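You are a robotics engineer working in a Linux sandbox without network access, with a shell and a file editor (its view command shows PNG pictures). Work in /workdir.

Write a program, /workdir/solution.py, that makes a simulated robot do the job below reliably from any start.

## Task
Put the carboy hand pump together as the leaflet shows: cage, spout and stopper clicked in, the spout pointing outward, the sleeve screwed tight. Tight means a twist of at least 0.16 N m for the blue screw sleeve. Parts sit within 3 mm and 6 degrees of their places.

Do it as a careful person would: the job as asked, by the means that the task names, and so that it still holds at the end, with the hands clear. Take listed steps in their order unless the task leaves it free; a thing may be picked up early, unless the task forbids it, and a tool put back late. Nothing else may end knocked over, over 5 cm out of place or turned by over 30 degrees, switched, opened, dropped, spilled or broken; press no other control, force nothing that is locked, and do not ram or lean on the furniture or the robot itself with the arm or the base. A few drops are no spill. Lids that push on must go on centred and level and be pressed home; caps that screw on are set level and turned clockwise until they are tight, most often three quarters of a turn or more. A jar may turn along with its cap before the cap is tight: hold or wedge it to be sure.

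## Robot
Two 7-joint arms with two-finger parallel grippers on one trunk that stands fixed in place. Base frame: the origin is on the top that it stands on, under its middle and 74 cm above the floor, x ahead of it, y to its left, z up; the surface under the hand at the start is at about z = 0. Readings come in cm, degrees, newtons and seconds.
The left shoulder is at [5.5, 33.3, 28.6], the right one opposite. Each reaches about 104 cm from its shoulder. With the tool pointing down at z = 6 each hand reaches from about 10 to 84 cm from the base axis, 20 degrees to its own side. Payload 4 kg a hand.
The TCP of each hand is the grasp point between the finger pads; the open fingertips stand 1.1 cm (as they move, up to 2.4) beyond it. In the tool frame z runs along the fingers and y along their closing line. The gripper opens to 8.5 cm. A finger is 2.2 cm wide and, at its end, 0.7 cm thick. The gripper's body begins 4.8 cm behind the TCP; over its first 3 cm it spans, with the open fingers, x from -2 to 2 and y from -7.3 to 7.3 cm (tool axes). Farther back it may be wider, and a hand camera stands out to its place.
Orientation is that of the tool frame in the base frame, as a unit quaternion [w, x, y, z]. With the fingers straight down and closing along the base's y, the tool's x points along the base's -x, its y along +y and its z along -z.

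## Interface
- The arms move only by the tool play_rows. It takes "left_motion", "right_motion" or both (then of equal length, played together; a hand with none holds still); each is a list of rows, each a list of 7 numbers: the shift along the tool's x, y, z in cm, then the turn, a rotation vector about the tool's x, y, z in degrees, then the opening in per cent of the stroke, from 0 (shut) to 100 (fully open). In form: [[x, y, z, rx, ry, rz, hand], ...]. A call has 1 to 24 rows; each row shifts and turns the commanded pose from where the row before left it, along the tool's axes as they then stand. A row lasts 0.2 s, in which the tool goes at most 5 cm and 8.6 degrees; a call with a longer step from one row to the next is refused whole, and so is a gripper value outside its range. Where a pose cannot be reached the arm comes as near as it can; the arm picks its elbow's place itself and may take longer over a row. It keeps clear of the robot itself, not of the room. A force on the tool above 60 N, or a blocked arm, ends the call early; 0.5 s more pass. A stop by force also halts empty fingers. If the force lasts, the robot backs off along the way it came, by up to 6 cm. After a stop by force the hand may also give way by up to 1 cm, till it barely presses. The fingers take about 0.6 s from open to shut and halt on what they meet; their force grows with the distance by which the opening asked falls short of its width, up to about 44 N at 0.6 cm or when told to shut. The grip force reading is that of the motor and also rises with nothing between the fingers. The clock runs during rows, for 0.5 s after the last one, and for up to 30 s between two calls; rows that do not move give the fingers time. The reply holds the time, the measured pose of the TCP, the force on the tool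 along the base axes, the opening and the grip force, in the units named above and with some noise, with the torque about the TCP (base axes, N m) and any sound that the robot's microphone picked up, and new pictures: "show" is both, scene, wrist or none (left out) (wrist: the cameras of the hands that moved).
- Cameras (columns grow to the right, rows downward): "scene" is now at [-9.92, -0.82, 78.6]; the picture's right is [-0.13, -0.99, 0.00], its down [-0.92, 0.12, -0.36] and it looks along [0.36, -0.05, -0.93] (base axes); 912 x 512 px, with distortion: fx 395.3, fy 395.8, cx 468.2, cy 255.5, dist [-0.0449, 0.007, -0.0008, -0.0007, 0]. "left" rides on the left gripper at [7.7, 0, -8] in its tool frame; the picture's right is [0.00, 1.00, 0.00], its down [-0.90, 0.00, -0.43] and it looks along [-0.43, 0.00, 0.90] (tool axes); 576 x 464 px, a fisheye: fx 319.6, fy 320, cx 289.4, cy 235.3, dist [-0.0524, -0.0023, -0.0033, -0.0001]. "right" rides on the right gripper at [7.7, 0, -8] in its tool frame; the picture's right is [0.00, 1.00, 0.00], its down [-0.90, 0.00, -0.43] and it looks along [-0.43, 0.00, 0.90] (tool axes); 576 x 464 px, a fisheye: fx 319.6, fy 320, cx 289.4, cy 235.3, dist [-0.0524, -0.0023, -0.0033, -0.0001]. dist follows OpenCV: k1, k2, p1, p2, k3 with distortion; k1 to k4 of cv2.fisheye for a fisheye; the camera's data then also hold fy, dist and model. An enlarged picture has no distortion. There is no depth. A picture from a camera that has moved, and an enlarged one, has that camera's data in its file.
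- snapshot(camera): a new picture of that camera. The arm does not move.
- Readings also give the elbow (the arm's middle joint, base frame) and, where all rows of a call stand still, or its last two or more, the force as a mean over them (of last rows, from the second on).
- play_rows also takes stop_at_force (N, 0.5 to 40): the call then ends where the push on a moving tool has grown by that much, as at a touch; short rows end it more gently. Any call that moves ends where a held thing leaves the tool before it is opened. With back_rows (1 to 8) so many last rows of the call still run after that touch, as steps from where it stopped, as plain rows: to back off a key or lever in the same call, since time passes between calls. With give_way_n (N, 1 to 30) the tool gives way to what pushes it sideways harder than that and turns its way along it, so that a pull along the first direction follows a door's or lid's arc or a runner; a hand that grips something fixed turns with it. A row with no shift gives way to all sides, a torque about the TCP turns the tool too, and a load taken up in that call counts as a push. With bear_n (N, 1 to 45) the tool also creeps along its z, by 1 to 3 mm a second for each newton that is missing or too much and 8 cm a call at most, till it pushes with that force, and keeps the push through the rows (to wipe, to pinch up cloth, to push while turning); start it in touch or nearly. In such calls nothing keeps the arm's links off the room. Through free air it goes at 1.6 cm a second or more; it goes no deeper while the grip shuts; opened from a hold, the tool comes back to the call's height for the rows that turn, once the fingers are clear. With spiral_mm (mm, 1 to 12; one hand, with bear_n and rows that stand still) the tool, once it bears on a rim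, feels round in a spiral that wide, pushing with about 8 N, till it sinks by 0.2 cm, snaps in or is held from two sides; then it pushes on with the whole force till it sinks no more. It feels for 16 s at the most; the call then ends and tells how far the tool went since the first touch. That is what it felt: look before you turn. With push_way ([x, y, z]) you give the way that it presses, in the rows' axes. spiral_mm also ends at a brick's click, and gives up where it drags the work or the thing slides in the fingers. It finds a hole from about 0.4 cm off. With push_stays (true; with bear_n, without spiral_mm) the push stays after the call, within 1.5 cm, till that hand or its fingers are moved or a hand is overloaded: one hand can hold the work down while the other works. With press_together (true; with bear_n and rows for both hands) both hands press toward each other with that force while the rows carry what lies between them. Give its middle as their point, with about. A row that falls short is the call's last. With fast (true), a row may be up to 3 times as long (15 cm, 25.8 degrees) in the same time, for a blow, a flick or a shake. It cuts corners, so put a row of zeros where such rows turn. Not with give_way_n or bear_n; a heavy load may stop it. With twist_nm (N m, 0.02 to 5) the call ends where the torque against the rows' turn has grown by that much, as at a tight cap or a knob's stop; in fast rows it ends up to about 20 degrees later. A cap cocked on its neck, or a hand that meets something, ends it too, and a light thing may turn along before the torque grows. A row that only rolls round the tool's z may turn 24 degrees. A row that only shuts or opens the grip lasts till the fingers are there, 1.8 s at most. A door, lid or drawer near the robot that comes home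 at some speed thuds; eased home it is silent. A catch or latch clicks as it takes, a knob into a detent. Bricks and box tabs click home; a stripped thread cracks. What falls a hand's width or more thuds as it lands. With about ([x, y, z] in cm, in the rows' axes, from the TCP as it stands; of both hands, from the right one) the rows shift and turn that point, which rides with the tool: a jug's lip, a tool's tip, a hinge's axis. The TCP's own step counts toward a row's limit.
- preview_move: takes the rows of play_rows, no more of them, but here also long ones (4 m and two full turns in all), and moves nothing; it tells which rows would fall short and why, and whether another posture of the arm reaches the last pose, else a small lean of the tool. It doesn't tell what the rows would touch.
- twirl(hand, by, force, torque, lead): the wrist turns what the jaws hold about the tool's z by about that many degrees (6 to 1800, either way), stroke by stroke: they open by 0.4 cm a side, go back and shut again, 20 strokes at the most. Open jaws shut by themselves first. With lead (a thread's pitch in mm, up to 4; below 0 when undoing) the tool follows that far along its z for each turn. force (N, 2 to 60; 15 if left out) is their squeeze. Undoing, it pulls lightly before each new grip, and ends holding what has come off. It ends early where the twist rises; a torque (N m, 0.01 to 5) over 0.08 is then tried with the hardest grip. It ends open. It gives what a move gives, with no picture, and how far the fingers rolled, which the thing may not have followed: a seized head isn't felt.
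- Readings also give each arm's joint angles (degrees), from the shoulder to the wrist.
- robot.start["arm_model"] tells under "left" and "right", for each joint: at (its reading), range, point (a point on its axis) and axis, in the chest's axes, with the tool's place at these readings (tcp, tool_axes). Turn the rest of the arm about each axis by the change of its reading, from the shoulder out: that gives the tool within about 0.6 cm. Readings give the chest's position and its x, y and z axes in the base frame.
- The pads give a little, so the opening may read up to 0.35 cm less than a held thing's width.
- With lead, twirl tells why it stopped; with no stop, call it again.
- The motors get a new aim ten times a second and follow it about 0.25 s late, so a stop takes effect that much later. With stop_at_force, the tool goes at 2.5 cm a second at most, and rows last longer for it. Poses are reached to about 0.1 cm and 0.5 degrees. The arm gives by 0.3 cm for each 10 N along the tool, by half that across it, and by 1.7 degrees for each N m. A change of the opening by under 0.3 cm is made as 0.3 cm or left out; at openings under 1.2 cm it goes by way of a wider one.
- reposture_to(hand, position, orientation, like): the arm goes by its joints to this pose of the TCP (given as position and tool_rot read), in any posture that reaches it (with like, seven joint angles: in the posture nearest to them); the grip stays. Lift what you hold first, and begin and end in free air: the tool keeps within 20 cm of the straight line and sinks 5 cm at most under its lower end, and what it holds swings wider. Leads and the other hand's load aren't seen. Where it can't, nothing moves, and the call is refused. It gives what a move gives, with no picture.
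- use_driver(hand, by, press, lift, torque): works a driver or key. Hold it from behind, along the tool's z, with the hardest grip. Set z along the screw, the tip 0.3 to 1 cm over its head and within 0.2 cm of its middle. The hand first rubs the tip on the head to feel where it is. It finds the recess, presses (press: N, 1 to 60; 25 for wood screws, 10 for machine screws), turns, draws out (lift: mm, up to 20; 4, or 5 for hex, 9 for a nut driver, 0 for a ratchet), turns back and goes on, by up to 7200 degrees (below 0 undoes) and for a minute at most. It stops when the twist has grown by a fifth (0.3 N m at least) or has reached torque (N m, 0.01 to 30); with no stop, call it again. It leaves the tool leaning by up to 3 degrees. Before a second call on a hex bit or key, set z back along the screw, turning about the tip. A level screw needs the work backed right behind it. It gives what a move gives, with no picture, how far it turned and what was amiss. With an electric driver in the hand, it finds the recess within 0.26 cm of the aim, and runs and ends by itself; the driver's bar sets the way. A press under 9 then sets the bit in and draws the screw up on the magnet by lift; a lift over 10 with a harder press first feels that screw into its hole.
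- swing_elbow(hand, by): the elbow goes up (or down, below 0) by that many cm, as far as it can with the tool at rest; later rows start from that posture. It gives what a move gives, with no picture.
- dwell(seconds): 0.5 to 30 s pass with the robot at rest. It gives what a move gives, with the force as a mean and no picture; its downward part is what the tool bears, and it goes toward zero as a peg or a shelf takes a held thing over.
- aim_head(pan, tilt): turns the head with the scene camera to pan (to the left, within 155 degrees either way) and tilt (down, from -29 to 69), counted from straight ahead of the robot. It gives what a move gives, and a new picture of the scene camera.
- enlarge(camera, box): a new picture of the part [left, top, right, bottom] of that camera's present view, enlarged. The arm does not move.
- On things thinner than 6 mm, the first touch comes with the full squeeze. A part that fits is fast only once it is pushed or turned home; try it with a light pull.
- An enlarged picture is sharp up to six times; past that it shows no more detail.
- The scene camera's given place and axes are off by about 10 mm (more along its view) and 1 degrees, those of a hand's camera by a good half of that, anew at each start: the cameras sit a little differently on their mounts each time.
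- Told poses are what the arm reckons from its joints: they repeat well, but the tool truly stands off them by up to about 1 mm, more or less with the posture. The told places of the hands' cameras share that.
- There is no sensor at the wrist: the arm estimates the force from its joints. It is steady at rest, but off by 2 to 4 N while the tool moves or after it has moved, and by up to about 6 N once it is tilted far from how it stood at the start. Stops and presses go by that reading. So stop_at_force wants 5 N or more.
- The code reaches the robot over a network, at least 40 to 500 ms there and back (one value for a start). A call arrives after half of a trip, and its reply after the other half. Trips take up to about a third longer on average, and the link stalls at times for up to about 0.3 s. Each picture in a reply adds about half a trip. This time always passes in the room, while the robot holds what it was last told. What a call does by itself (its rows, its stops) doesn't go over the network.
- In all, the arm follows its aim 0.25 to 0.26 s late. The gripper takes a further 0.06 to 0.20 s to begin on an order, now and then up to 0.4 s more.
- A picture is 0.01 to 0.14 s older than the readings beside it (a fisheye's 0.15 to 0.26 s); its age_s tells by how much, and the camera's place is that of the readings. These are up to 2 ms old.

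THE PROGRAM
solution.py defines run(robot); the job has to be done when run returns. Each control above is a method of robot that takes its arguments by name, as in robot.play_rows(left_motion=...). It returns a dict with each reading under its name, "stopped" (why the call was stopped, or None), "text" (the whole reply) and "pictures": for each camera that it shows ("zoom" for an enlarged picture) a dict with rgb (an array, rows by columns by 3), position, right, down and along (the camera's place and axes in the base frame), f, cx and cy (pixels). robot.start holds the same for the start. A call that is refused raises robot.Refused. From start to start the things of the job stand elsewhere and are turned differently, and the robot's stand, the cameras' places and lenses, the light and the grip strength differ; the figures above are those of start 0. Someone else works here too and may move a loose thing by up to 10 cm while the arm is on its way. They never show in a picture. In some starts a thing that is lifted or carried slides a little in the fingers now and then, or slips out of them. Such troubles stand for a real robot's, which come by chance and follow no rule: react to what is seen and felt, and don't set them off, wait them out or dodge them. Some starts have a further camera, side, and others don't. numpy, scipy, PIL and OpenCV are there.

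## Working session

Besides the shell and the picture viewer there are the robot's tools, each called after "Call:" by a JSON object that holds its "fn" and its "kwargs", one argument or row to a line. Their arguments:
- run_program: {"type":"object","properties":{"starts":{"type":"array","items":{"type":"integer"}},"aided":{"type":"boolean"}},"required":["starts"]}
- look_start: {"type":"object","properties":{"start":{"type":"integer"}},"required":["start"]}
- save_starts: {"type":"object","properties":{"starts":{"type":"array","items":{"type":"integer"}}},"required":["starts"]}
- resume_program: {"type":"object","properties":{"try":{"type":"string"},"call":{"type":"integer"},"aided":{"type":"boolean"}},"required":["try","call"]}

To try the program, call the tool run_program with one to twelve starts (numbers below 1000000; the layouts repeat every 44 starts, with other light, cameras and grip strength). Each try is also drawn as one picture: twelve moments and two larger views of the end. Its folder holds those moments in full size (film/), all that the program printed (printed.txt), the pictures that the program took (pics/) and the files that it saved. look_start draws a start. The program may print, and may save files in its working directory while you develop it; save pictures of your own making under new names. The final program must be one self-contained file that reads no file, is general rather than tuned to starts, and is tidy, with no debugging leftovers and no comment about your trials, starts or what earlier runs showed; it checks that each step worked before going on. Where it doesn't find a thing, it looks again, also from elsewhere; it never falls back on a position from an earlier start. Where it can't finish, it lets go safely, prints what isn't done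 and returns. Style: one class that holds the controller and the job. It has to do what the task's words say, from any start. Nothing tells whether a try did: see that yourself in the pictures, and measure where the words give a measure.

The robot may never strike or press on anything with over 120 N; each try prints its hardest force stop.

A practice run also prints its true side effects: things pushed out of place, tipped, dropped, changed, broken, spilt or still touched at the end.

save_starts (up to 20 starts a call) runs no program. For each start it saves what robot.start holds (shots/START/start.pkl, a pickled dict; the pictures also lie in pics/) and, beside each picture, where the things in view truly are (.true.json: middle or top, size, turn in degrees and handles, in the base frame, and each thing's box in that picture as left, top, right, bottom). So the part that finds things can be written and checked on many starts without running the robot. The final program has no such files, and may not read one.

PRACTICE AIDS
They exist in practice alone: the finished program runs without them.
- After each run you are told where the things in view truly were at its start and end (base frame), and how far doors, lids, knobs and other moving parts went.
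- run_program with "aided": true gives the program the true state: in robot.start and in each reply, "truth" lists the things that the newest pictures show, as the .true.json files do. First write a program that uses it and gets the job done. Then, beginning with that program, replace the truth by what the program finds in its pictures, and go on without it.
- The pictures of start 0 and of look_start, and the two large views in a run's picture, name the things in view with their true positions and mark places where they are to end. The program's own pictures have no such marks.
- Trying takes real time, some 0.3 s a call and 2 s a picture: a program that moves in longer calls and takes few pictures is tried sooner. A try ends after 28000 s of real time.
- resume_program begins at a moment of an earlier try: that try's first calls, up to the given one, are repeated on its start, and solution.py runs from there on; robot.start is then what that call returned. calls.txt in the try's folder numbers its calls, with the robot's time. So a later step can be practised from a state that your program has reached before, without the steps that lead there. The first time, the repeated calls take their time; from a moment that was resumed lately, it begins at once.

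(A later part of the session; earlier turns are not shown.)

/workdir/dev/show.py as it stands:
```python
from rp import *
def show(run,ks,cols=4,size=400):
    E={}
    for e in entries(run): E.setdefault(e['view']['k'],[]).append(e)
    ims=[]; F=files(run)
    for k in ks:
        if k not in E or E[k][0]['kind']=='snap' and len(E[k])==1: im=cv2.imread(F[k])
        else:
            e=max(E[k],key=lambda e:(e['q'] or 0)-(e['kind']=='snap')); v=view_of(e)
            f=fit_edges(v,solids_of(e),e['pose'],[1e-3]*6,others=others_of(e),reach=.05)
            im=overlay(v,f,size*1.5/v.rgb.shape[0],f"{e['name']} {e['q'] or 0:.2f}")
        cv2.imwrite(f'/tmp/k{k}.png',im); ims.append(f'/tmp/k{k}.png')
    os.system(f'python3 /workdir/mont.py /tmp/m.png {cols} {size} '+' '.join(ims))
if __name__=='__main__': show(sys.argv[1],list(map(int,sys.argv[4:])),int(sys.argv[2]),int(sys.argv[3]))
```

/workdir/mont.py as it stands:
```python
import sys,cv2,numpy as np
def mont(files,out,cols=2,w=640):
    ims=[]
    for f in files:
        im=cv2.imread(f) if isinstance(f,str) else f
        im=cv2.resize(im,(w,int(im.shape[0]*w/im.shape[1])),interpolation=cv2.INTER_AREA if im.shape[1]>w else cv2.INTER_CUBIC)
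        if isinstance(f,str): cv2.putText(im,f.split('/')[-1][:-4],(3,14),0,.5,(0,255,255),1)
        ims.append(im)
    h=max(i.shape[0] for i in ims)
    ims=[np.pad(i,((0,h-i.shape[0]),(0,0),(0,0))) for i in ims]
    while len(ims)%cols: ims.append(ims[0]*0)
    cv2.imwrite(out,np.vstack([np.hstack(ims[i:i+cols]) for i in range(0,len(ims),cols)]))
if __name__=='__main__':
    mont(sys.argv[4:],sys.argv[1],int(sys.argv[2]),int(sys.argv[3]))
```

Call:
{"fn": "run_program", "kwargs": {
  "starts": [8,13,26,1,6,7,9,12,15,16,17,19],
  "aided": true
}}

```text
start 8: the program ran to its end; ended at 2617 s after 1262 calls; force stops 0; side effects: none; picture: runs/028_start8/film.png
truly, at the start (base frame, cm): hand pump body middle [27.3, -10.3, 3.7], turned -79.0 degrees; red mushroom valve middle [35.5, 14.0, 1.4], turned 32.0 degrees; pale blue bellows middle [29.9, 8.2, 2.7], turned -43.0 degrees; white push top middle [21.8, -30.8, 2.3], turned 38.0 degrees; white valve cage middle [21.7, 17.0, 1.7], turned 176.0 degrees; blue screw sleeve middle [35.1, -34.4, 3.1], turned 92.0 degrees; white spout middle [31.3, -41.7, 4.6], turned -3.0 degrees; red vent stopper middle [29.0, -36.9, 1.2], turned 108.0 degrees; hand pump leaflet middle [54.8, -10.8, 13.3], turned -92.0 degrees; valve parts tray middle [30.3, 10.5, 0.7], turned -90.0 degrees; spout parts tray middle [30.4, -36.9, 2.5], turned -93.0 degrees; carboy pump middle [93.0, 21.0, 26.7], slid to -0.0 (shut 0.0, open 3.0)
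truly, at the end (base frame, cm): hand pump body middle [26.9, -9.8, 3.7], turned -141.0 degrees; white push top middle [27.2, -9.7, 11.7], turned -23.0 degrees; blue screw sleeve middle [27.2, -9.6, 8.7], turned 55.0 degrees; white spout middle [40.0, -28.5, 1.7], turned -152.0 degrees; red vent stopper middle [29.1, -36.8, 1.2], turned 24.0 degrees; spout parts tray middle [30.4, -36.9, 2.5], turned -93.0 degrees; valve parts tray middle [30.3, 10.5, 0.7], turned -90.0 degrees; hand pump leaflet middle [54.8, -10.8, 13.3], turned -92.0 degrees
truly, parts that move: carboy pump slides from 0 (shut) to 30 (open) mm: -0 at the start, -0 to -0 on the way, -0 at the end
[97] valve: test drop
[268] top: test drop
[538] spout: test drop
[651] spout: it or the body is not to be seen
[699] spout: the spout is not where it was
[812] spout: it or the body is not to be seen
[925] spout: it or the body is not to be seen
[1149] spout: it or the body is not to be seen
[1257] spout: it or the body is not to be seen
[1262] Not done: spout, stopper.

start 13: the program ran to its end; ended at 1216 s after 519 calls; force stops 0; side effects: none; picture: runs/028_start13/film.png
truly, at the start (base frame, cm): hand pump body middle [27.9, -7.2, 3.7], turned 157.0 degrees; red mushroom valve middle [29.8, 21.3, 1.4], turned 78.0 degrees; pale blue bellows middle [38.7, 10.3, 2.7], turned 162.0 degrees; white push top middle [22.3, -25.8, 2.3], turned -81.0 degrees; white valve cage middle [21.1, 19.0, 1.7], turned 101.0 degrees; blue screw sleeve middle [34.2, -28.2, 3.1], turned -108.0 degrees; white spout middle [26.6, -34.8, 4.6], turned -18.0 degrees; red vent stopper middle [29.8, -23.4, 1.2], turned -54.0 degrees; valve parts tray middle [30.0, 16.0, 0.7], turned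 -90.0 degrees; hand pump leaflet middle [53.9, -8.5, 13.3], turned -90.0 degrees; spout parts tray middle [26.9, -29.8, 2.5], turned -108.0 degrees
truly, at the end (base frame, cm): hand pump body middle [31.8, -11.3, 3.7], turned 156.0 degrees; red mushroom valve middle [32.2, -11.5, 7.1], turned 78.0 degrees; pale blue bellows middle [38.7, 10.3, 2.7], turned 162.0 degrees; white push top middle [22.3, -25.8, 2.3], turned -81.0 degrees; white valve cage middle [21.1, 19.0, 1.7], turned 101.0 degrees; blue screw sleeve middle [34.2, -28.2, 3.1], turned -108.0 degrees; white spout middle [26.6, -34.8, 4.6], turned -18.0 degrees; red vent stopper middle [29.8, -23.4, 1.2], turned -54.0 degrees; spout parts tray middle [26.9, -29.8, 2.5], turned -108.0 degrees; valve parts tray middle [30.0, 16.0, 0.7], turned -90.0 degrees; hand pump leaflet middle [53.9, -8.5, 13.3], turned -90.0 degrees
truly, parts that move: carboy pump slides from 0 (shut) to 30 (open) mm: -0 at the start, -0 to -0 on the way, -0 at the end
[98] valve: the valve has moved
[120] valve: test drop
[210] valve: the valve is not in its seat
[223] valve: the valve is not where it was
[291] valve: it or the body is not to be seen
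[447] valve: it or the body is not to be seen
[514] valve: it or the body is not to be seen
[519] Not done: valve, cage, bellows, top, sleeve, spout, stopper.

start 26: the program ran to its end; ended at 1512 s after 790 calls; force stops 0; side effects: none; picture: runs/028_start26/film.png
truly, at the start (base frame, cm): hand pump body middle [30.6, 0.4, 3.7], turned 97.0 degrees; red mushroom valve middle [28.5, 23.9, 1.4], turned 164.0 degrees; pale blue bellows middle [38.7, 31.8, 2.7], turned 151.0 degrees; white push top middle [23.5, -14.7, 2.3], turned -124.0 degrees; white valve cage middle [21.2, 32.5, 1.7], turned 36.0 degrees; blue screw sleeve middle [34.4, -15.9, 3.1], turned -87.0 degrees; white spout middle [29.5, -24.8, 4.6], turned 3.0 degrees; red vent stopper middle [22.8, -24.3, 1.2], turned 45.0 degrees; hand pump leaflet middle [54.6, 6.2, 13.3], turned -91.0 degrees; valve parts tray middle [29.6, 30.4, 0.7], turned -97.0 degrees; spout parts tray middle [28.1, -20.1, 2.5], turned -87.0 degrees
truly, at the end (base frame, cm): hand pump body middle [31.5, -0.2, 3.7], turned -76.0 degrees; pale blue bellows middle [31.4, 0.1, 8.3], turned -89.0 degrees; white push top middle [31.4, 0.2, 11.7], turned 98.0 degrees; white valve cage middle [31.4, 0.2, 7.3], turned -131.0 degrees; blue screw sleeve middle [31.4, 0.2, 8.7], turned -94.0 degrees; white spout middle [33.5, -8.1, 8.5], turned -76.0 degrees; red vent stopper middle [30.2, 4.9, 5.8], turned 85.0 degrees; valve parts tray middle [29.6, 30.4, 0.7], turned -97.0 degrees; spout parts tray middle [28.1, -20.1, 2.5], turned -87.0 degrees
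[109] valve: test drop
[262] bellows: test drop
[324] top: test drop
[371] top: the top cannot be set down as planned
[790] The pump is put together.

start 1: the program ran to its end; ended at 776 s after 456 calls; force stops 0; side effects: none; picture: runs/028_start1/film.png
truly, at the start (base frame, cm): hand pump body middle [29.2, -6.9, 3.7], turned -37.0 degrees; red mushroom valve middle [27.8, 19.8, 1.4], turned 105.0 degrees; pale blue bellows middle [21.3, 10.9, 2.7], turned 36.0 degrees; white push top middle [22.2, -26.6, 2.3], turned 89.0 degrees; white valve cage middle [30.4, 10.0, 1.7], turned 71.0 degrees; blue screw sleeve middle [38.0, -25.4, 3.1], turned 179.0 degrees; white spout middle [31.0, -35.7, 4.6], turned -2.0 degrees; red vent stopper middle [30.2, -25.5, 1.2], turned -106.0 degrees; hand pump leaflet middle [54.5, -7.7, 13.3], turned -92.0 degrees; spout parts tray middle [29.9, -30.9, 2.5], turned -92.0 degrees; carboy pump middle [93.0, 26.0, 26.7], slid to -0.0 (shut 0.0, open 3.0)
truly, at the end (base frame, cm): hand pump body middle [29.1, -6.8, 3.7], turned -37.0 degrees; pale blue bellows middle [28.8, -6.5, 8.3], turned -20.0 degrees; white push top middle [31.4, -35.9, 2.7], turned -8.0 degrees; white valve cage middle [28.8, -6.6, 7.3], turned 62.0 degrees; blue screw sleeve middle [38.0, -25.4, 3.1], turned 179.0 degrees; white spout middle [30.9, -35.7, 4.6], turned -2.0 degrees; red vent stopper middle [33.9, -27.6, 1.2], turned -46.0 degrees; spout parts tray middle [29.9, -30.9, 2.5], turned -92.0 degrees; valve parts tray middle [22.6, 13.7, 0.7], turned -84.0 degrees
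truly, parts that move: carboy pump slides from 0 (shut) to 30 (open) mm: -0 at the start, -0 to -0 on the way, -0 at the end
[100] valve: test drop
[262] bellows: the bellows has moved
[310] top: test drop
[347] top: the top cannot be taken up
[385] top: the top cannot be taken up
[394] top: the top cannot be taken up
[404] top: the top cannot be taken up
[439] top: the top cannot be taken up
[448] top: the top cannot be taken up
[456] Not done: top, sleeve, spout, stopper.

start 6: the program ran to its end; ended at 2664 s after 1004 calls; force stops 0; side effects: none; picture: runs/028_start6/film.png
truly, at the start (base frame, cm): hand pump body middle [30.2, 1.5, 3.7], turned 115.0 degrees; red mushroom valve middle [26.1, 26.2, 1.4], turned 109.0 degrees; pale blue bellows middle [34.9, 30.5, 2.7], turned -173.0 degrees; white push top middle [22.2, -14.7, 2.3], turned -32.0 degrees; white valve cage middle [21.8, 27.0, 1.7], turned 80.0 degrees; blue screw sleeve middle [34.6, -17.3, 3.1], turned -12.0 degrees; white spout middle [30.7, -24.1, 4.6], turned 2.0 degrees; red vent stopper middle [23.2, -23.4, 1.2], turned 23.0 degrees; hand pump leaflet middle [53.7, 5.2, 13.3], turned -87.0 degrees; valve parts tray middle [28.7, 28.2, 0.7], turned -91.0 degrees; spout parts tray middle [29.2, -19.4, 2.5], turned -88.0 degrees
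truly, at the end (base frame, cm): hand pump body middle [30.2, 1.5, 3.7], turned 115.0 degrees; red mushroom valve middle [30.3, 1.2, 7.1], turned 104.0 degrees; pale blue bellows middle [30.4, 1.2, 8.3], turned -92.0 degrees; white push top middle [30.4, 1.3, 11.7], turned 111.0 degrees; white valve cage middle [30.4, 1.1, 7.3], turned 150.0 degrees; blue screw sleeve middle [32.8, -7.2, 3.6], turned -2.0 degrees; white spout middle [30.7, -24.1, 4.6], turned 2.0 degrees; red vent stopper middle [23.2, -23.2, 1.2], turned 74.0 degrees; valve parts tray middle [28.7, 28.2, 0.7], turned -91.0 degrees; spout parts tray middle [29.2, -19.4, 2.5], turned -88.0 degrees
truly, parts that move: carboy pump slides from 0 (shut) to 30 (open) mm: -0 at the start, -0 to -0 on the way, -0 at the end
[175] bellows: test drop
[262] top: test drop
[404] sleeve: test drop
[469] sleeve: it or the body is not to be seen
[627] sleeve: it or the body is not to be seen
[697] sleeve: it or the body is not to be seen
[767] sleeve: it or the body is not to be seen
[927] sleeve: it or the body is not to be seen
[999] sleeve: it or the body is not to be seen
[1004] Not done: sleeve, spout, stopper.

start 7: the program ran to its end; ended at 332 s after 146 calls; force stops 0; side effects: none; picture: runs/028_start7/film.png
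truly, at the start (base frame, cm): hand pump body middle [46.4, -4.2, 3.7], turned -56.0 degrees; red mushroom valve middle [26.7, -8.3, 1.4], turned 160.0 degrees; pale blue bellows middle [29.0, -2.3, 2.7], turned -5.0 degrees; white push top middle [66.2, -2.7, 2.3], turned -91.0 degrees; white valve cage middle [21.9, 8.1, 1.7], turned -37.0 degrees; blue screw sleeve middle [64.3, 7.6, 3.1], turned 144.0 degrees; white spout middle [73.8, -0.8, 4.6], turned 83.0 degrees; red vent stopper middle [71.4, -7.1, 1.2], turned -77.0 degrees; hand pump leaflet middle [44.9, 23.6, 13.3], turned 0.0 degrees; valve parts tray middle [27.0, -0.6, 0.7], turned -4.0 degrees; spout parts tray middle [68.9, -1.5, 2.5], turned -6.0 degrees
truly, at the end (base frame, cm): hand pump body middle [49.9, 2.2, 3.7], turned -56.0 degrees; red mushroom valve middle [26.7, -8.3, 1.4], turned 160.0 degrees; pale blue bellows middle [29.0, -2.3, 2.7], turned -5.0 degrees; white push top middle [66.2, -2.7, 2.3], turned -91.0 degrees; white valve cage middle [21.9, 8.1, 1.7], turned -37.0 degrees; blue screw sleeve middle [64.3, 7.6, 3.1], turned 144.0 degrees; white spout middle [73.8, -0.8, 4.6], turned 83.0 degrees; red vent stopper middle [71.4, -7.1, 1.2], turned -77.0 degrees; hand pump leaflet middle [44.9, 23.6, 13.3], turned 0.0 degrees
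truly, parts that move: carboy pump slides from 0 (shut) to 30 (open) mm: -0 at the start, -0 to -0 on the way, -0 at the end
[32] looking round: the views of the body do not agree
[67] looking round: the views of the body do not agree
[102] looking round: the views of the body do not agree
[137] looking round: the views of the body do not agree
[146] Not done: valve, cage, bellows, top, sleeve, spout, stopper.

start 9: the program ran to its end; ended at 2465 s after 1343 calls; force stops 0; side effects: cp top on the floor; picture: runs/028_start9/film.png
truly, at the start (base frame, cm): hand pump body middle [19.7, 2.5, 3.7], turned -25.0 degrees; red mushroom valve middle [16.5, 27.7, 1.4], turned 65.0 degrees; pale blue bellows middle [31.9, 17.1, 2.7], turned -53.0 degrees; white push top middle [18.1, -22.9, 2.3], turned -85.0 degrees; white valve cage middle [21.2, 24.8, 1.7], turned 157.0 degrees; blue screw sleeve middle [29.5, -22.4, 3.1], turned 86.0 degrees; white spout middle [26.6, -30.9, 4.6], turned 5.0 degrees; red vent stopper middle [17.4, -31.8, 1.6], turned -85.0 degrees; hand pump leaflet middle [50.0, 5.8, 13.3], turned -92.0 degrees; valve parts tray middle [24.5, 22.7, 0.7], turned -91.0 degrees; spout parts tray middle [24.9, -26.3, 2.5], turned -85.0 degrees; carboy pump middle [88.0, 31.0, 26.7], slid to -0.0 (shut 0.0, open 3.0)
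truly, at the end (base frame, cm): hand pump body middle [23.9, -5.2, 3.7], turned -25.0 degrees; red mushroom valve middle [23.6, -5.0, 7.1], turned 166.0 degrees; pale blue bellows middle [23.5, -5.0, 8.3], turned -153.0 degrees; white push top middle [-12.9, -21.8, -71.7], turned -116.0 degrees; white valve cage middle [23.6, -5.0, 7.3], turned 12.0 degrees; blue screw sleeve middle [29.5, -22.4, 3.1], turned 86.0 degrees; white spout middle [26.6, -30.9, 4.6], turned 5.0 degrees; red vent stopper middle [17.4, -31.8, 1.6], turned -85.0 degrees; spout parts tray middle [24.9, -26.3, 2.5], turned -85.0 degrees; valve parts tray middle [24.5, 22.7, 0.7], turned -91.0 degrees; hand pump leaflet middle [50.0, 5.8, 13.3], turned -92.0 degrees
truly, parts that move: carboy pump slides from 0 (shut) to 30 (open) mm: -0 at the start, -0 to -0 on the way, -0 at the end
[59] looking round: the views of the body do not agree
[145] valve: test drop
[340] top: test drop
[462] top: it or the body is not to be seen
[718] top: it or the body is not to be seen
[847] top: it or the body is not to be seen
[968] top: it or the body is not to be seen
[1218] top: it or the body is not to be seen
[1338] top: it or the body is not to be seen
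[1343] Not done: top, sleeve, spout, stopper.

start 12: the program ran to its end; ended at 1499 s after 748 calls; force stops 0; side effects: none; picture: runs/028_start12/film.png
truly, at the start (base frame, cm): hand pump body middle [25.4, 1.8, 3.7], turned 100.0 degrees; red mushroom valve middle [23.3, 23.1, 1.4], turned 54.0 degrees; pale blue bellows middle [33.8, 29.9, 2.7], turned 12.0 degrees; white push top middle [26.8, -15.6, 2.3], turned -40.0 degrees; white valve cage middle [32.4, 22.7, 1.7], turned 80.0 degrees; blue screw sleeve middle [36.8, -19.0, 3.1], turned -97.0 degrees; white spout middle [30.5, -26.9, 4.6], turned -7.0 degrees; red vent stopper middle [23.2, -24.1, 1.2], turned 160.0 degrees; hand pump leaflet middle [54.7, 3.6, 13.3], turned -90.0 degrees; spout parts tray middle [29.9, -22.0, 2.5], turned -97.0 degrees; valve parts tray middle [26.6, 25.5, 0.7], turned -107.0 degrees; carboy pump middle [93.0, 36.0, 26.7], slid to -0.0 (shut 0.0, open 3.0)
truly, at the end (base frame, cm): hand pump body middle [25.6, 1.7, 3.7], turned 80.0 degrees; red mushroom valve middle [25.6, 1.4, 7.1], turned -119.0 degrees; pale blue bellows middle [25.6, 1.4, 8.3], turned 165.0 degrees; white push top middle [25.6, 1.4, 11.7], turned -98.0 degrees; blue screw sleeve middle [25.5, 1.3, 8.7], turned -171.0 degrees; white spout middle [27.0, 9.8, 8.5], turned 81.0 degrees; red vent stopper middle [24.7, -3.5, 5.8], turned 122.0 degrees; valve parts tray middle [26.6, 25.5, 0.7], turned -107.0 degrees; spout parts tray middle [29.9, -22.0, 2.5], turned -97.0 degrees
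truly, parts that move: carboy pump slides from 0 (shut) to 30 (open) mm: -0 at the start, -0 to -0 on the way, -0 at the end; brown mailer left inner wall turns from 90 (shut) to 0 (open) degrees: 0 at the start, 0 to 0 on the way, 0 at the end
[105] valve: test drop
[280] sleeve: test drop
[314] sleeve: the body is not where it was
[622] stopper: test drop
[748] The pump is put together.

start 15: the program ran to its end; ended at 1537 s after 825 calls; force stops 0; side effects: none; picture: runs/028_start15/film.png
truly, at the start (base frame, cm): hand pump body middle [25.3, -14.6, 3.7], turned 40.0 degrees; red mushroom valve middle [21.3, 12.3, 1.4], turned 174.0 degrees; pale blue bellows middle [36.4, 14.8, 2.7], turned 77.0 degrees; white push top middle [21.2, -31.4, 2.3], turned -96.0 degrees; white valve cage middle [34.9, 8.7, 1.7], turned -166.0 degrees; blue screw sleeve middle [30.8, -31.0, 3.1], turned -177.0 degrees; white spout middle [27.9, -41.0, 4.6], turned -6.0 degrees; red vent stopper middle [21.5, -37.3, 1.2], turned 33.0 degrees; hand pump leaflet middle [55.3, -10.9, 13.3], turned -86.0 degrees; spout parts tray middle [27.2, -36.0, 2.5], turned -96.0 degrees; valve parts tray middle [29.1, 12.2, 0.7], turned -102.0 degrees
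truly, at the end (base frame, cm): hand pump body middle [25.2, -19.1, 3.7], turned -59.0 degrees; pale blue bellows middle [25.0, -18.8, 8.3], turned -102.0 degrees; white push top middle [25.0, -18.8, 11.7], turned 174.0 degrees; white valve cage middle [25.0, -18.8, 7.3], turned 135.0 degrees; blue screw sleeve middle [25.0, -18.8, 8.7], turned 128.0 degrees; white spout middle [24.9, -40.2, 1.2], turned -35.0 degrees; red vent stopper middle [17.6, -28.0, 1.2], turned 60.0 degrees; spout parts tray middle [27.3, -36.1, 2.5], turned -96.0 degrees; valve parts tray middle [29.1, 12.2, 0.7], turned -102.0 degrees; hand pump leaflet middle [55.3, -10.9, 13.3], turned -86.0 degrees
truly, parts that move: carboy pump slides from 0 (shut) to 30 (open) mm: -0 at the start, -0 to -0 on the way, -0 at the end
[101] valve: test drop
[288] sleeve: test drop
[479] spout: test drop
[548] spout: the spout is not where it was
[653] spout: the spout is not where it was
[712] spout: the spout is not where it was
[773] spout: the spout is not where it was
[808] spout: the spout cannot be taken up
[817] spout: the spout cannot be taken up
[825] Not done: spout, stopper.

start 16: the program ran to its end; ended at 1261 s after 870 calls; force stops 0; side effects: none; picture: runs/028_start16/film.png
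truly, at the start (base frame, cm): hand pump body middle [28.2, 2.2, 3.7], turned -153.0 degrees; red mushroom valve middle [21.4, 29.5, 1.4], turned 128.0 degrees; pale blue bellows middle [33.4, 25.3, 2.7], turned -126.0 degrees; white push top middle [21.6, -17.8, 2.3], turned 77.0 degrees; white valve cage middle [21.1, 22.9, 1.7], turned -57.0 degrees; blue screw sleeve middle [34.2, -18.1, 3.1], turned -49.0 degrees; white spout middle [31.2, -24.8, 4.6], turned 0.0 degrees; red vent stopper middle [26.9, -17.0, 1.2], turned -100.0 degrees; hand pump leaflet middle [55.0, 5.4, 13.3], turned -87.0 degrees; valve parts tray middle [30.1, 24.7, 0.7], turned -92.0 degrees; spout parts tray middle [30.0, -20.0, 2.5], turned -90.0 degrees
truly, at the end (base frame, cm): hand pump body middle [28.4, 2.1, 3.7], turned -142.0 degrees; white push top middle [28.8, 2.3, 11.7], turned -166.0 degrees; blue screw sleeve middle [28.7, 2.3, 8.7], turned -176.0 degrees; white spout middle [37.8, -11.4, 2.2], turned -164.0 degrees; red vent stopper middle [27.0, -17.1, 1.2], turned -34.0 degrees; valve parts tray middle [30.1, 24.7, 0.7], turned -92.0 degrees; spout parts tray middle [30.0, -20.0, 2.5], turned -90.0 degrees
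[202] top: test drop
[290] sleeve: test drop
[559] spout: test drop
[603] spout: the spout is not where it was
[656] spout: the spout is not where it was
[702] spout: the spout is not where it was
[759] spout: the spout is not where it was
[814] spout: the spout is not where it was
[861] spout: the spout is not where it was
[870] Not done: spout, stopper.

start 17: the program ran to its end; ended at 1665 s after 799 calls; force stops 0; side effects: none; picture: runs/028_start17/film.png
truly, at the start (base frame, cm): hand pump body middle [25.7, -7.7, 3.7], turned -86.0 degrees; red mushroom valve middle [22.9, 17.7, 1.4], turned 167.0 degrees; pale blue bellows middle [28.9, 20.0, 2.7], turned 106.0 degrees; white push top middle [27.3, -24.3, 2.3], turned 67.0 degrees; white valve cage middle [21.8, 10.8, 1.7], turned -148.0 degrees; blue screw sleeve middle [35.3, -24.0, 3.1], turned -90.0 degrees; white spout middle [30.1, -32.6, 4.6], turned 0.0 degrees; red vent stopper middle [21.7, -24.6, 1.2], turned -67.0 degrees; hand pump leaflet middle [55.0, -3.0, 13.3], turned -92.0 degrees; valve parts tray middle [23.5, 14.2, 0.7], turned -84.0 degrees; spout parts tray middle [28.9, -27.8, 2.5], turned -90.0 degrees
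truly, at the end (base frame, cm): hand pump body middle [25.4, -6.9, 3.7], turned 88.0 degrees; pale blue bellows middle [25.3, -7.3, 8.3], turned 171.0 degrees; white push top middle [25.3, -7.3, 11.7], turned -82.0 degrees; white valve cage middle [25.4, -7.3, 7.3], turned 45.0 degrees; blue screw sleeve middle [25.4, -7.3, 8.7], turned 122.0 degrees; white spout middle [25.7, 1.3, 8.5], turned 88.0 degrees; red vent stopper middle [25.2, -12.1, 5.8], turned -50.0 degrees; spout parts tray middle [28.9, -27.8, 2.5], turned -90.0 degrees; valve parts tray middle [23.5, 14.2, 0.7], turned -84.0 degrees
[104] valve: test drop
[243] bellows: test drop
[268] bellows: the bellows has slipped
[334] bellows: the bellows has moved
[426] sleeve: test drop
[799] The pump is put together.

start 19: the program ran to its end; ended at 1353 s after 738 calls; force stops 0; side effects: none; picture: runs/028_start19/film.png
truly, at the start (base frame, cm): hand pump body middle [28.7, 6.8, 3.7], turned -56.0 degrees; red mushroom valve middle [31.2, 29.9, 1.4], turned -27.0 degrees; pale blue bellows middle [36.7, 19.6, 2.7], turned -84.0 degrees; white push top middle [26.4, -20.6, 2.3], turned -108.0 degrees; white valve cage middle [25.6, 31.9, 1.7], turned 140.0 degrees; blue screw sleeve middle [35.6, -16.6, 3.1], turned -83.0 degrees; white spout middle [31.4, -25.8, 4.6], turned 7.0 degrees; red vent stopper middle [22.3, -27.0, 1.6], turned -83.0 degrees; hand pump leaflet middle [55.3, 2.4, 13.3], turned -90.0 degrees; spout parts tray middle [29.6, -21.2, 2.5], turned -83.0 degrees; carboy pump middle [93.0, 36.0, 26.7], slid to -0.0 (shut 0.0, open 3.0); valve parts tray middle [30.0, 26.0, 0.7], turned -90.0 degrees
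truly, at the end (base frame, cm): hand pump body middle [28.2, 7.0, 3.7], turned -107.0 degrees; pale blue bellows middle [28.2, 7.4, 8.3], turned 135.0 degrees; white push top middle [28.3, 7.4, 11.7], turned -3.0 degrees; white valve cage middle [28.3, 7.4, 7.3], turned -122.0 degrees; blue screw sleeve middle [28.3, 7.4, 8.7], turned -40.0 degrees; white spout middle [25.8, -0.8, 8.5], turned -108.0 degrees; red vent stopper middle [29.7, 12.1, 5.8], turned -84.0 degrees; valve parts tray middle [30.0, 26.0, 0.7], turned -90.0 degrees; spout parts tray middle [29.6, -21.2, 2.5], turned -83.0 degrees
truly, parts that move: carboy pump slides from 0 (shut) to 30 (open) mm: -0 at the start, -0 to -0 on the way, -0 at the end; brown mailer lid turns from 90 (shut) to 0 (open) degrees: -0 at the start, -0 to -0 on the way, -0 at the end; brown mailer tuck flap turns from 90 (shut) to 0 (open) degrees: -0 at the start, -0 to -0 on the way, -0 at the end
[127] cage: test drop
[265] bellows: test drop
[288] bellows: the bellows has moved
[396] top: test drop
[738] The pump is put together.
```

```bash
cd /workdir; W=150 ./lg 028_start7 0 68 'zzz' | grep -v SETBACK| head -36; W=190 ./lg 028_start13 170 224 | head -30
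```

```text
[2] route left [27.94 18.89 36.] [32 -7 0 103 0 84 148] 2 0.1s
[6] route right [27.93 -18.9 35.99] [32 -7 0 103 0 84 148] 2 0.0s
[10] leaflet (([43.5, 14.5]), 81) trays [(([26.5, -1.]), 90), (([68., -2.]), 90)] [([44.9, 23.6], 0.0), ([27.0, -0.6], -4.0), ([68.9, -1.5], -6.0)]
[11] see#2 r body 24 [46.46 -3.26 -0.02] yaw -55 lean 0 q 0.80 share 0.69 sc 55.4 err [0.29 0.59 -0.02 0.51]
[12] route right [27.98 -32.87 35.99] [0 -13 0 108 0 85 50] 2 0.0s
[14] route left [39.37 -3.35 26.] [47 27 0 80 0 73 43] 2 0.0s
[17] see#4 l body 1 [47.06 -4.23 -0.2] yaw -56 lean 1 q 0.82 share 0.76 sc 68.0 err [0.9 -0.37 -0.2 0.17]
[17] route left [50.85 -1.48 17.] [37 41 0 72 0 67 23] 2 0.0s
[19] see#5 l body 1 [46.52 -3.67 0.18] yaw -56 lean 0 q 0.85 share 0.87 sc 66.8 err [0.35 0.19 0.18 -0.04]
[19] route left [46.14 -3.98 15.] [42 40 0 79 0 62 -132] 2 0.0s
[23] see#6 l body 1 [49.21 1.74 0.] yaw -56 lean 0 q 0.86 share 0.30 sc 48.3 err [-0.46 -0.81 0. 0.18]
[23] route left [51.8 3.18 14.4] [18 50 0 68 -27 78 126] 2 0.0s
[28] see#7 l body 1 [52.16 3.18 -1.27] yaw -55 lean 2 q 0.82 share 0.20 sc 52.2 err [2.49 0.64 -1.27 1.39]
[28] route left [51.32 2.64 14.89] [21 47 0 71 -24 75 -57] 2 0.0s
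[32] see#8 l body 1 [47.01 1.99 1.07] yaw -57 lean 0 q 0.76 share 0.67 sc 58.8 err [-2.66 -0.55 1.07 -1.23]
[32] PRINT looking round: the views of the body do not agree
[38] route left [27.94 18.89 36.] [32 -7 0 103 0 84 148] 2 0.0s
[42] route right [27.93 -18.9 35.99] [32 -7 0 103 0 84 148] 2 0.0s
[45] leaflet (([43.5, 14.5]), 81) trays [(([26.5, -1.]), 88), (([68., -2.]), 90)] [([44.9, 23.6], 0.0), ([27.0, -0.6], -4.0), ([68.9, -1.5], -6.0)]
[46] see#11 l body 24 [49.17 1.31 -0.49] yaw 124 lean 1 q 0.67 share 0.63 sc 24.1 err [-0.5 -1.23 -0.49 179.58]
[47] route right [27.98 -32.87 35.99] [0 -13 0 108 0 85 50] 2 0.0s
[49] route left [42.33 -0.59 26.] [43 27 0 79 0 73 32] 2 0.0s
[52] see#13 l body 1 [50.6 2.39 -0.23] yaw 123 lean 1 q 0.59 share 0.58 sc 45.7 err [0.93 -0.15 -0.23 178.93]
[52] route left [53.44 3.71 17.] [32 40 0 74 0 66 28] 2 0.0s
[54] see#14 l body 1 [50.42 2.69 -0.2] yaw 122 lean 1 q 0.64 share 0.67 sc 45.8 err [0.76 0.14 -0.2 177.89]
[54] route left [49.09 1.21 15.] [36 39 0 81 0 60 -126] 2 0.0s
[58] see#15 l body 1 [48.92 2.73 -0.28] yaw 123 lean 1 q 0.64 share 0.64 sc 46.8 err [-0.74 0.19 -0.28 179.02]
[58] route left [53.39 5.43 14.4] [16 51 0 66 -26 80 128] 2 0.0s
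[63] see#16 l body 1 [49.9 1.72 -0.05] yaw 124 lean 1 q 0.61 share 0.55 sc 40.7 err [0.23 -0.83 -0.05 -179.62]
[63] route left [52.72 4.79 14.89] [19 47 0 69 -23 76 -56] 2 0.0s
[67] see#17 l body 1 [49.17 3.06 -0.32] yaw 118 lean 1 q 0.57 share 0.68 sc 43.3 err [-0.5 0.51 -0.32 174.19]
[67] PRINT looking round: the views of the body do not agree
[170] see#82 r valve 1 [22.06 -2.3 0.3] yaw -126 lean 51 q 0.67 share 0.73 sc 7.4 err [-0. -0.03 0.03] tilt 51/47
[170] see#82 r valve 50 [22. -2.3 0.29] yaw -123 lean 51 q 0.78 share 0.46 sc 9.3 err [-0.02 -0.04 0.02] tilt 51/47
[170] unseen#82 valve
[170] PLAN valve 0 None 0.0s
[174] see#83 r body 1 [28.23 -7.44 -0.01] yaw 157 lean 0 q 0.77 share 0.83 sc 58.1 err [-0.06 -0.08 -0.01 -0.16]
[181] see#84 r body 1 [32.08 -11.37 -0.] yaw 157 lean 0 q 0.78 share 0.85 sc 58.1 err [-0.1 -0. -0. 0.61]
[181] see#84 r body 24 [32.08 -11.37 0.] yaw 157 lean 0 q 0.78 share 0.61 sc 58.3 err [-0.1 -0. 0. 0.61]
[181] PLAN valve 7 ('left', 'cost 2.7 pitch 30', ([0.77, 0. , 3.73]), None, None) 0.2s
[181] PICK valve left open 2.5 pitch 30 lean 21
[189] see#85 l valve 1 [22.02 -2.19 0.32] yaw -121 lean 51 q 0.94 share 0.95 sc 12.7 err [0.02 0.05 0.05] tilt 51/47
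[199] see#87 l body 1 [32.17 -11.34 0.01] yaw 156 lean 0 q 0.83 share 0.25 sc 28.0 err [-0.01 0.03 0.01 0.35]
[201] see#88 l body 1 [32.16 -11.39 0.01] yaw 156 lean 0 q 0.88 share 0.22 sc 29.8 err [-0.02 -0.02 0.01 0.47]
[205] glide left STOP off [-0.02 -0.04 0.72] F [0.1 0.4 1.1] w 1.2
[209] see#90 l body 1 [32.12 -11.43 0.01] yaw 156 lean 0 q 0.82 share 0.52 sc 45.8 err [-0.06 0.04 0.01 0.45]
[210] SEAT#91 valve [-0.04 -0.03 -0.28 -1.2 8.59 0.] q 0.81 share 0.50 ('true', ([-0.03, 0.02, 7.1]), 0, 'yaw', -78.0, 'bodytilt', 0)
[210] PRINT valve: the valve is not in its seat
[210] SETBACK
[216] STEP valve
[222] unseen#92 valve
[223] PRINT valve: the valve is not where it was
[223] SETBACK
```

```bash
cd /workdir && for a in "8 540 700" "15 480 550" "16 560 604" "6 405 470" "1 311 347"; do set -- $a; echo == $1; W=150 ./lg 028_start$1 $2 $3 'route|held#|leaflet|SETBACK|STEP' | head -8; done; W=170 ./lg 028_start17 243 335 'route|leaflet|SETBACK|STEP| body ' | head -30
```

```text
== 8
[552] see#133 r spout 72 [44.83 -30.33 1.32] yaw -146 lean 90 q 0.58 share 0.51 sc 6.2 err [2.05 -3.31 2.12 4.29]
[651] PRINT spout: it or the body is not to be seen
[663] see#190 r body 24 [27.28 -9.54 0.01] yaw -141 lean 0 q 0.81 share 0.76 sc 72.5 err [0.06 0. 0.01 -0.33]
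[665] see#192 r spout 72 [44.9 -30.34 1.32] yaw -147 lean 90 q 0.57 share 0.52 sc 5.8 err [2.12 -3.32 2.12 4.26]
[676] see#203 r stopper 26 [28.83 -35.94 1.18] yaw -63 lean 90 q 0.82 share 0.67 sc 5.3 err [0.13 -0.06 -0.02] tilt 90/90
[682] see#205 r spout 72 [44.67 -30.66 1.29] yaw -152 lean 90 q 0.63 share 0.62 sc 7.4 err [1.88 -3.64 2.09 -0.16]
[696] unseen#213 spout
[696] unseen#213 spout
== 15
[494] see#117 r spout 72 [38.58 -17.72 0.86] yaw 174 lean 90 q 0.75 share 0.65 sc 14.6 err [0.34 3.95 1.26 -0.82]
[495] see#118 r spout 72 [38.58 -17.73 0.86] yaw 174 lean 90 q 0.75 share 0.65 sc 14.8 err [0.34 3.94 1.26 -0.82]
[496] see#119 r spout 72 [38.58 -17.72 0.86] yaw 174 lean 90 q 0.75 share 0.64 sc 14.6 err [0.34 3.95 1.26 -0.8]
[497] see#120 r spout 72 [38.59 -17.71 0.86] yaw 174 lean 90 q 0.78 share 0.65 sc 16.0 err [0.35 3.96 1.26 -0.77]
[498] see#121 r spout 72 [38.58 -17.71 0.86] yaw 174 lean 90 q 0.78 share 0.63 sc 15.9 err [0.35 3.96 1.26 -0.75]
[499] see#122 r spout 72 [38.58 -17.73 0.86] yaw 174 lean 90 q 0.76 share 0.63 sc 15.0 err [0.35 3.95 1.26 -0.77]
[501] see#124 l spout 72 [38.63 -17.49 0.89] yaw 174 lean 90 q 0.81 share 0.53 sc 15.7 err [0.39 4.19 1.29 -0.91]
[502] see#125 l spout 72 [38.64 -17.51 0.89] yaw 174 lean 90 q 0.81 share 0.54 sc 15.8 err [0.4 4.17 1.29 -1.01]
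== 16
[575] see#148 l spout 72 [42.14 -14.07 1.3] yaw -157 lean 90 q 0.55 share 0.35 sc 4.4 err [1.31 -3.54 2.1 5.2]
[576] see#149 l spout 72 [42.14 -14.07 1.3] yaw -157 lean 90 q 0.55 share 0.37 sc 3.9 err [1.32 -3.54 2.1 5.23]
[578] see#151 l spout 72 [42.12 -14.08 1.31] yaw -157 lean 90 q 0.53 share 0.38 sc 3.4 err [1.3 -3.55 2.11 5.16]
[594] see#163 r spout 72 [41.83 -14.82 1.3] yaw -164 lean 90 q 0.67 share 0.60 sc 8.8 err [1. -4.29 2.1 0.08]
[595] see#164 r spout 72 [41.82 -14.87 1.3] yaw -165 lean 90 q 0.64 share 0.60 sc 7.9 err [0.99 -4.34 2.1 -0.39]
[600] unseen#166 spout
[600] unseen#166 spout
[603] PRINT spout: the spout is not where it was
== 6
[413] see#132 l sleeve 26 [33.4 -9.76 3.1] yaw -85 lean 90 q 0.50 share 0.59 sc 0.9 err [0.22 0.06 -0.5] tilt 90/75
[434] see#137 r sleeve 26 [32.49 -4.07 3.02] yaw -82 lean 90 q 0.53 share 0.73 sc 6.6 err [0.17 0.53 -0.57] tilt 90/75
[449] see#140 r sleeve 26 [30.1 0.91 0.01] yaw -0 lean 0 q 0.64 share 0.43 sc 5.0 err [-2.7 8.11 -0.94] tilt 0/75
[469] PRINT sleeve: it or the body is not to be seen
== 1
[339] see#102 l top 50 [32.7 -37.45 3.08] yaw -39 lean 100 q 0.81 share 0.63 sc 18.3 err [-0.11 -0.4 0.06] tilt 100/100
[347] see#104 r top 1 [32.85 -37.1 2.97] yaw -38 lean 100 q 0.79 share 0.37 sc 13.7 err [0.02 -0.07 -0.05] tilt 100/100
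[347] unseen#104 top
[347] PLAN top 0 None 0.0s
[347] PRINT top: the top cannot be taken up
[243] DROPPED bellows [28.18 13.85 18.]
[243] PRINT bellows: test drop
[253] see#79 l bellows 25 [26.74 11.85 2.6] yaw 55 lean 90 q 0.64 share 0.81 sc 6.8 err [-0.14 -0.06 -0.1] tilt 90/90
[260] see#80 l bellows 1 [26.84 11.95 2.65] yaw 55 lean 90 q 0.66 share 0.92 sc 14.2 err [-0.06 0.05 -0.05] tilt 90/90
[260] see#80 l bellows 25 [26.84 11.95 2.67] yaw 53 lean 90 q 0.66 share 0.86 sc 14.1 err [-0.05 0.05 -0.03] tilt 90/90
[260] unseen#80 bellows
[260] PLAN bellows 21 ('left', 'cost 2.6 pitch 60', ([1.62, 0. , 4.51]), None, None) 0.0s
[260] PICK bellows left open 5.8 pitch 60 lean 30
[263] see#81 l bellows 1 [26.85 12.03 2.63] yaw 56 lean 90 q 0.83 share 0.94 sc 22.6 err [-0.03 0.12 -0.08] tilt 90/90
[267] play_rows {} ['stopped in row 6 (left hand): the held thing left the tool; the commanded pose is now the measured one']
[267] glide left STOP off [0. 0. 0.02] F [-0.8 0.3 -2.8] w 2.64
[268] held#82 bellows w 2.64 None
[268] PRINT bellows: the bellows has slipped
[273] held#83 bellows w 0.0 None
[275] glide left off [0.01 -0. -0.05] F [-1.3 1.2 1.4] w 0.0
[276] glide left off [0.01 0.03 -0.08] F [-1.5 3.3 -0.7] w 0.0
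[279] unseen#84 bellows
[279] PUT [24. 12. 0.4] 0
[289] see#88 r sleeve 26 [35.33 -24.05 0.5] yaw 0 lean 0 q 0.84 share 0.92 sc 37.0 err [0.03 -0.04 0.05] tilt 0/0
[290] see#89 l sleeve 26 [35.35 -24.13 0.44] yaw -0 lean 0 q 0.86 share 0.86 sc 36.2 err [0.05 -0.12 -0.01] tilt 0/0
[291] see#90 l bellows 25 [13.04 13.58 2.67] yaw 63 lean 90 q 0.51 share 0.84 sc 6.7 err [-0.17 -0.1 -0.03] tilt 90/90
[292] see#91 r bellows 25 [15.39 17.68 2.64] yaw 60 lean 90 q 0.76 share 0.66 sc 18.2 err [-0.05 -0.02 -0.06] tilt 90/90
[299] see#98 r spout 72 [26.91 -32.77 0.5] yaw 0 lean 0 q 0.77 share 0.47 sc 14.5 err [-0.04 -0.17 0. 0.46]
[301] see#100 r top 50 [27.32 -24.38 0.45] yaw -0 lean 0 q 0.87 share 0.91 sc 22.3 err [0.02 -0.07 0.] tilt 0/0
[304] see#103 l spout 72 [26.96 -33.01 0.5] yaw 1 lean 0 q 0.88 share 0.65 sc 16.7 err [0.01 -0.41 -0. 0.97]
[318] see#117 r stopper 26 [21.5 -25.62 1.19] yaw 76 lean 90 q 0.84 share 0.59 sc 4.9 err [-0.03 -0.03 -0.01] tilt 90/90
[326] see#119 l bellows 1 [15.43 17.72 2.67] yaw 61 lean 90 q 0.62 share 0.84 sc 4.7 err [0.01 0.01 -0.03] tilt 90/90
[326] see#119 l bellows 25 [15.43 17.72 2.68] yaw 61 lean 90 q 0.62 share 0.84 sc 4.6 err [0.01 0.01 -0.02] tilt 90/90
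[326] unseen#119 bellows
[326] PLAN bellows 0 None 0.0s
```

```bash
cd /workdir/dev && ./../lg 028_start15 540 550 | head -5; python3 show.py 028_start8 2 400 205 213 && cp /tmp/m.png /tmp/a.png && python3 show.py 028_start16 2 400 164 166 && cp /tmp/m.png /tmp/b.png && python3 show.py 028_start6 2 400 132 137 && cp /tmp/m.png /tmp/c.png && python3 show.py 028_start1 2 400 102 104 && cp /tmp/m.png /tmp/d.png && python3 show.py 028_start17 2 400 81 82 && cp /tmp/m.png /tmp/e.png && k=$(grep -m1 -o 'unseen#[0-9]* spout' ../runs/028_start15/log.txt | grep -o '[0-9]*') && python3 show.py 028_start15 2 400 124 $k && python3 ../mont.py /tmp/f.png 2 800 /tmp/a.png /tmp/b.png /tmp/c.png /tmp/d.png /tmp/e.png /tmp/m.png
```

```text
[540] unseen#142 spout
[548] PRINT spout: the spout is not where it was
[548] SETBACK
```

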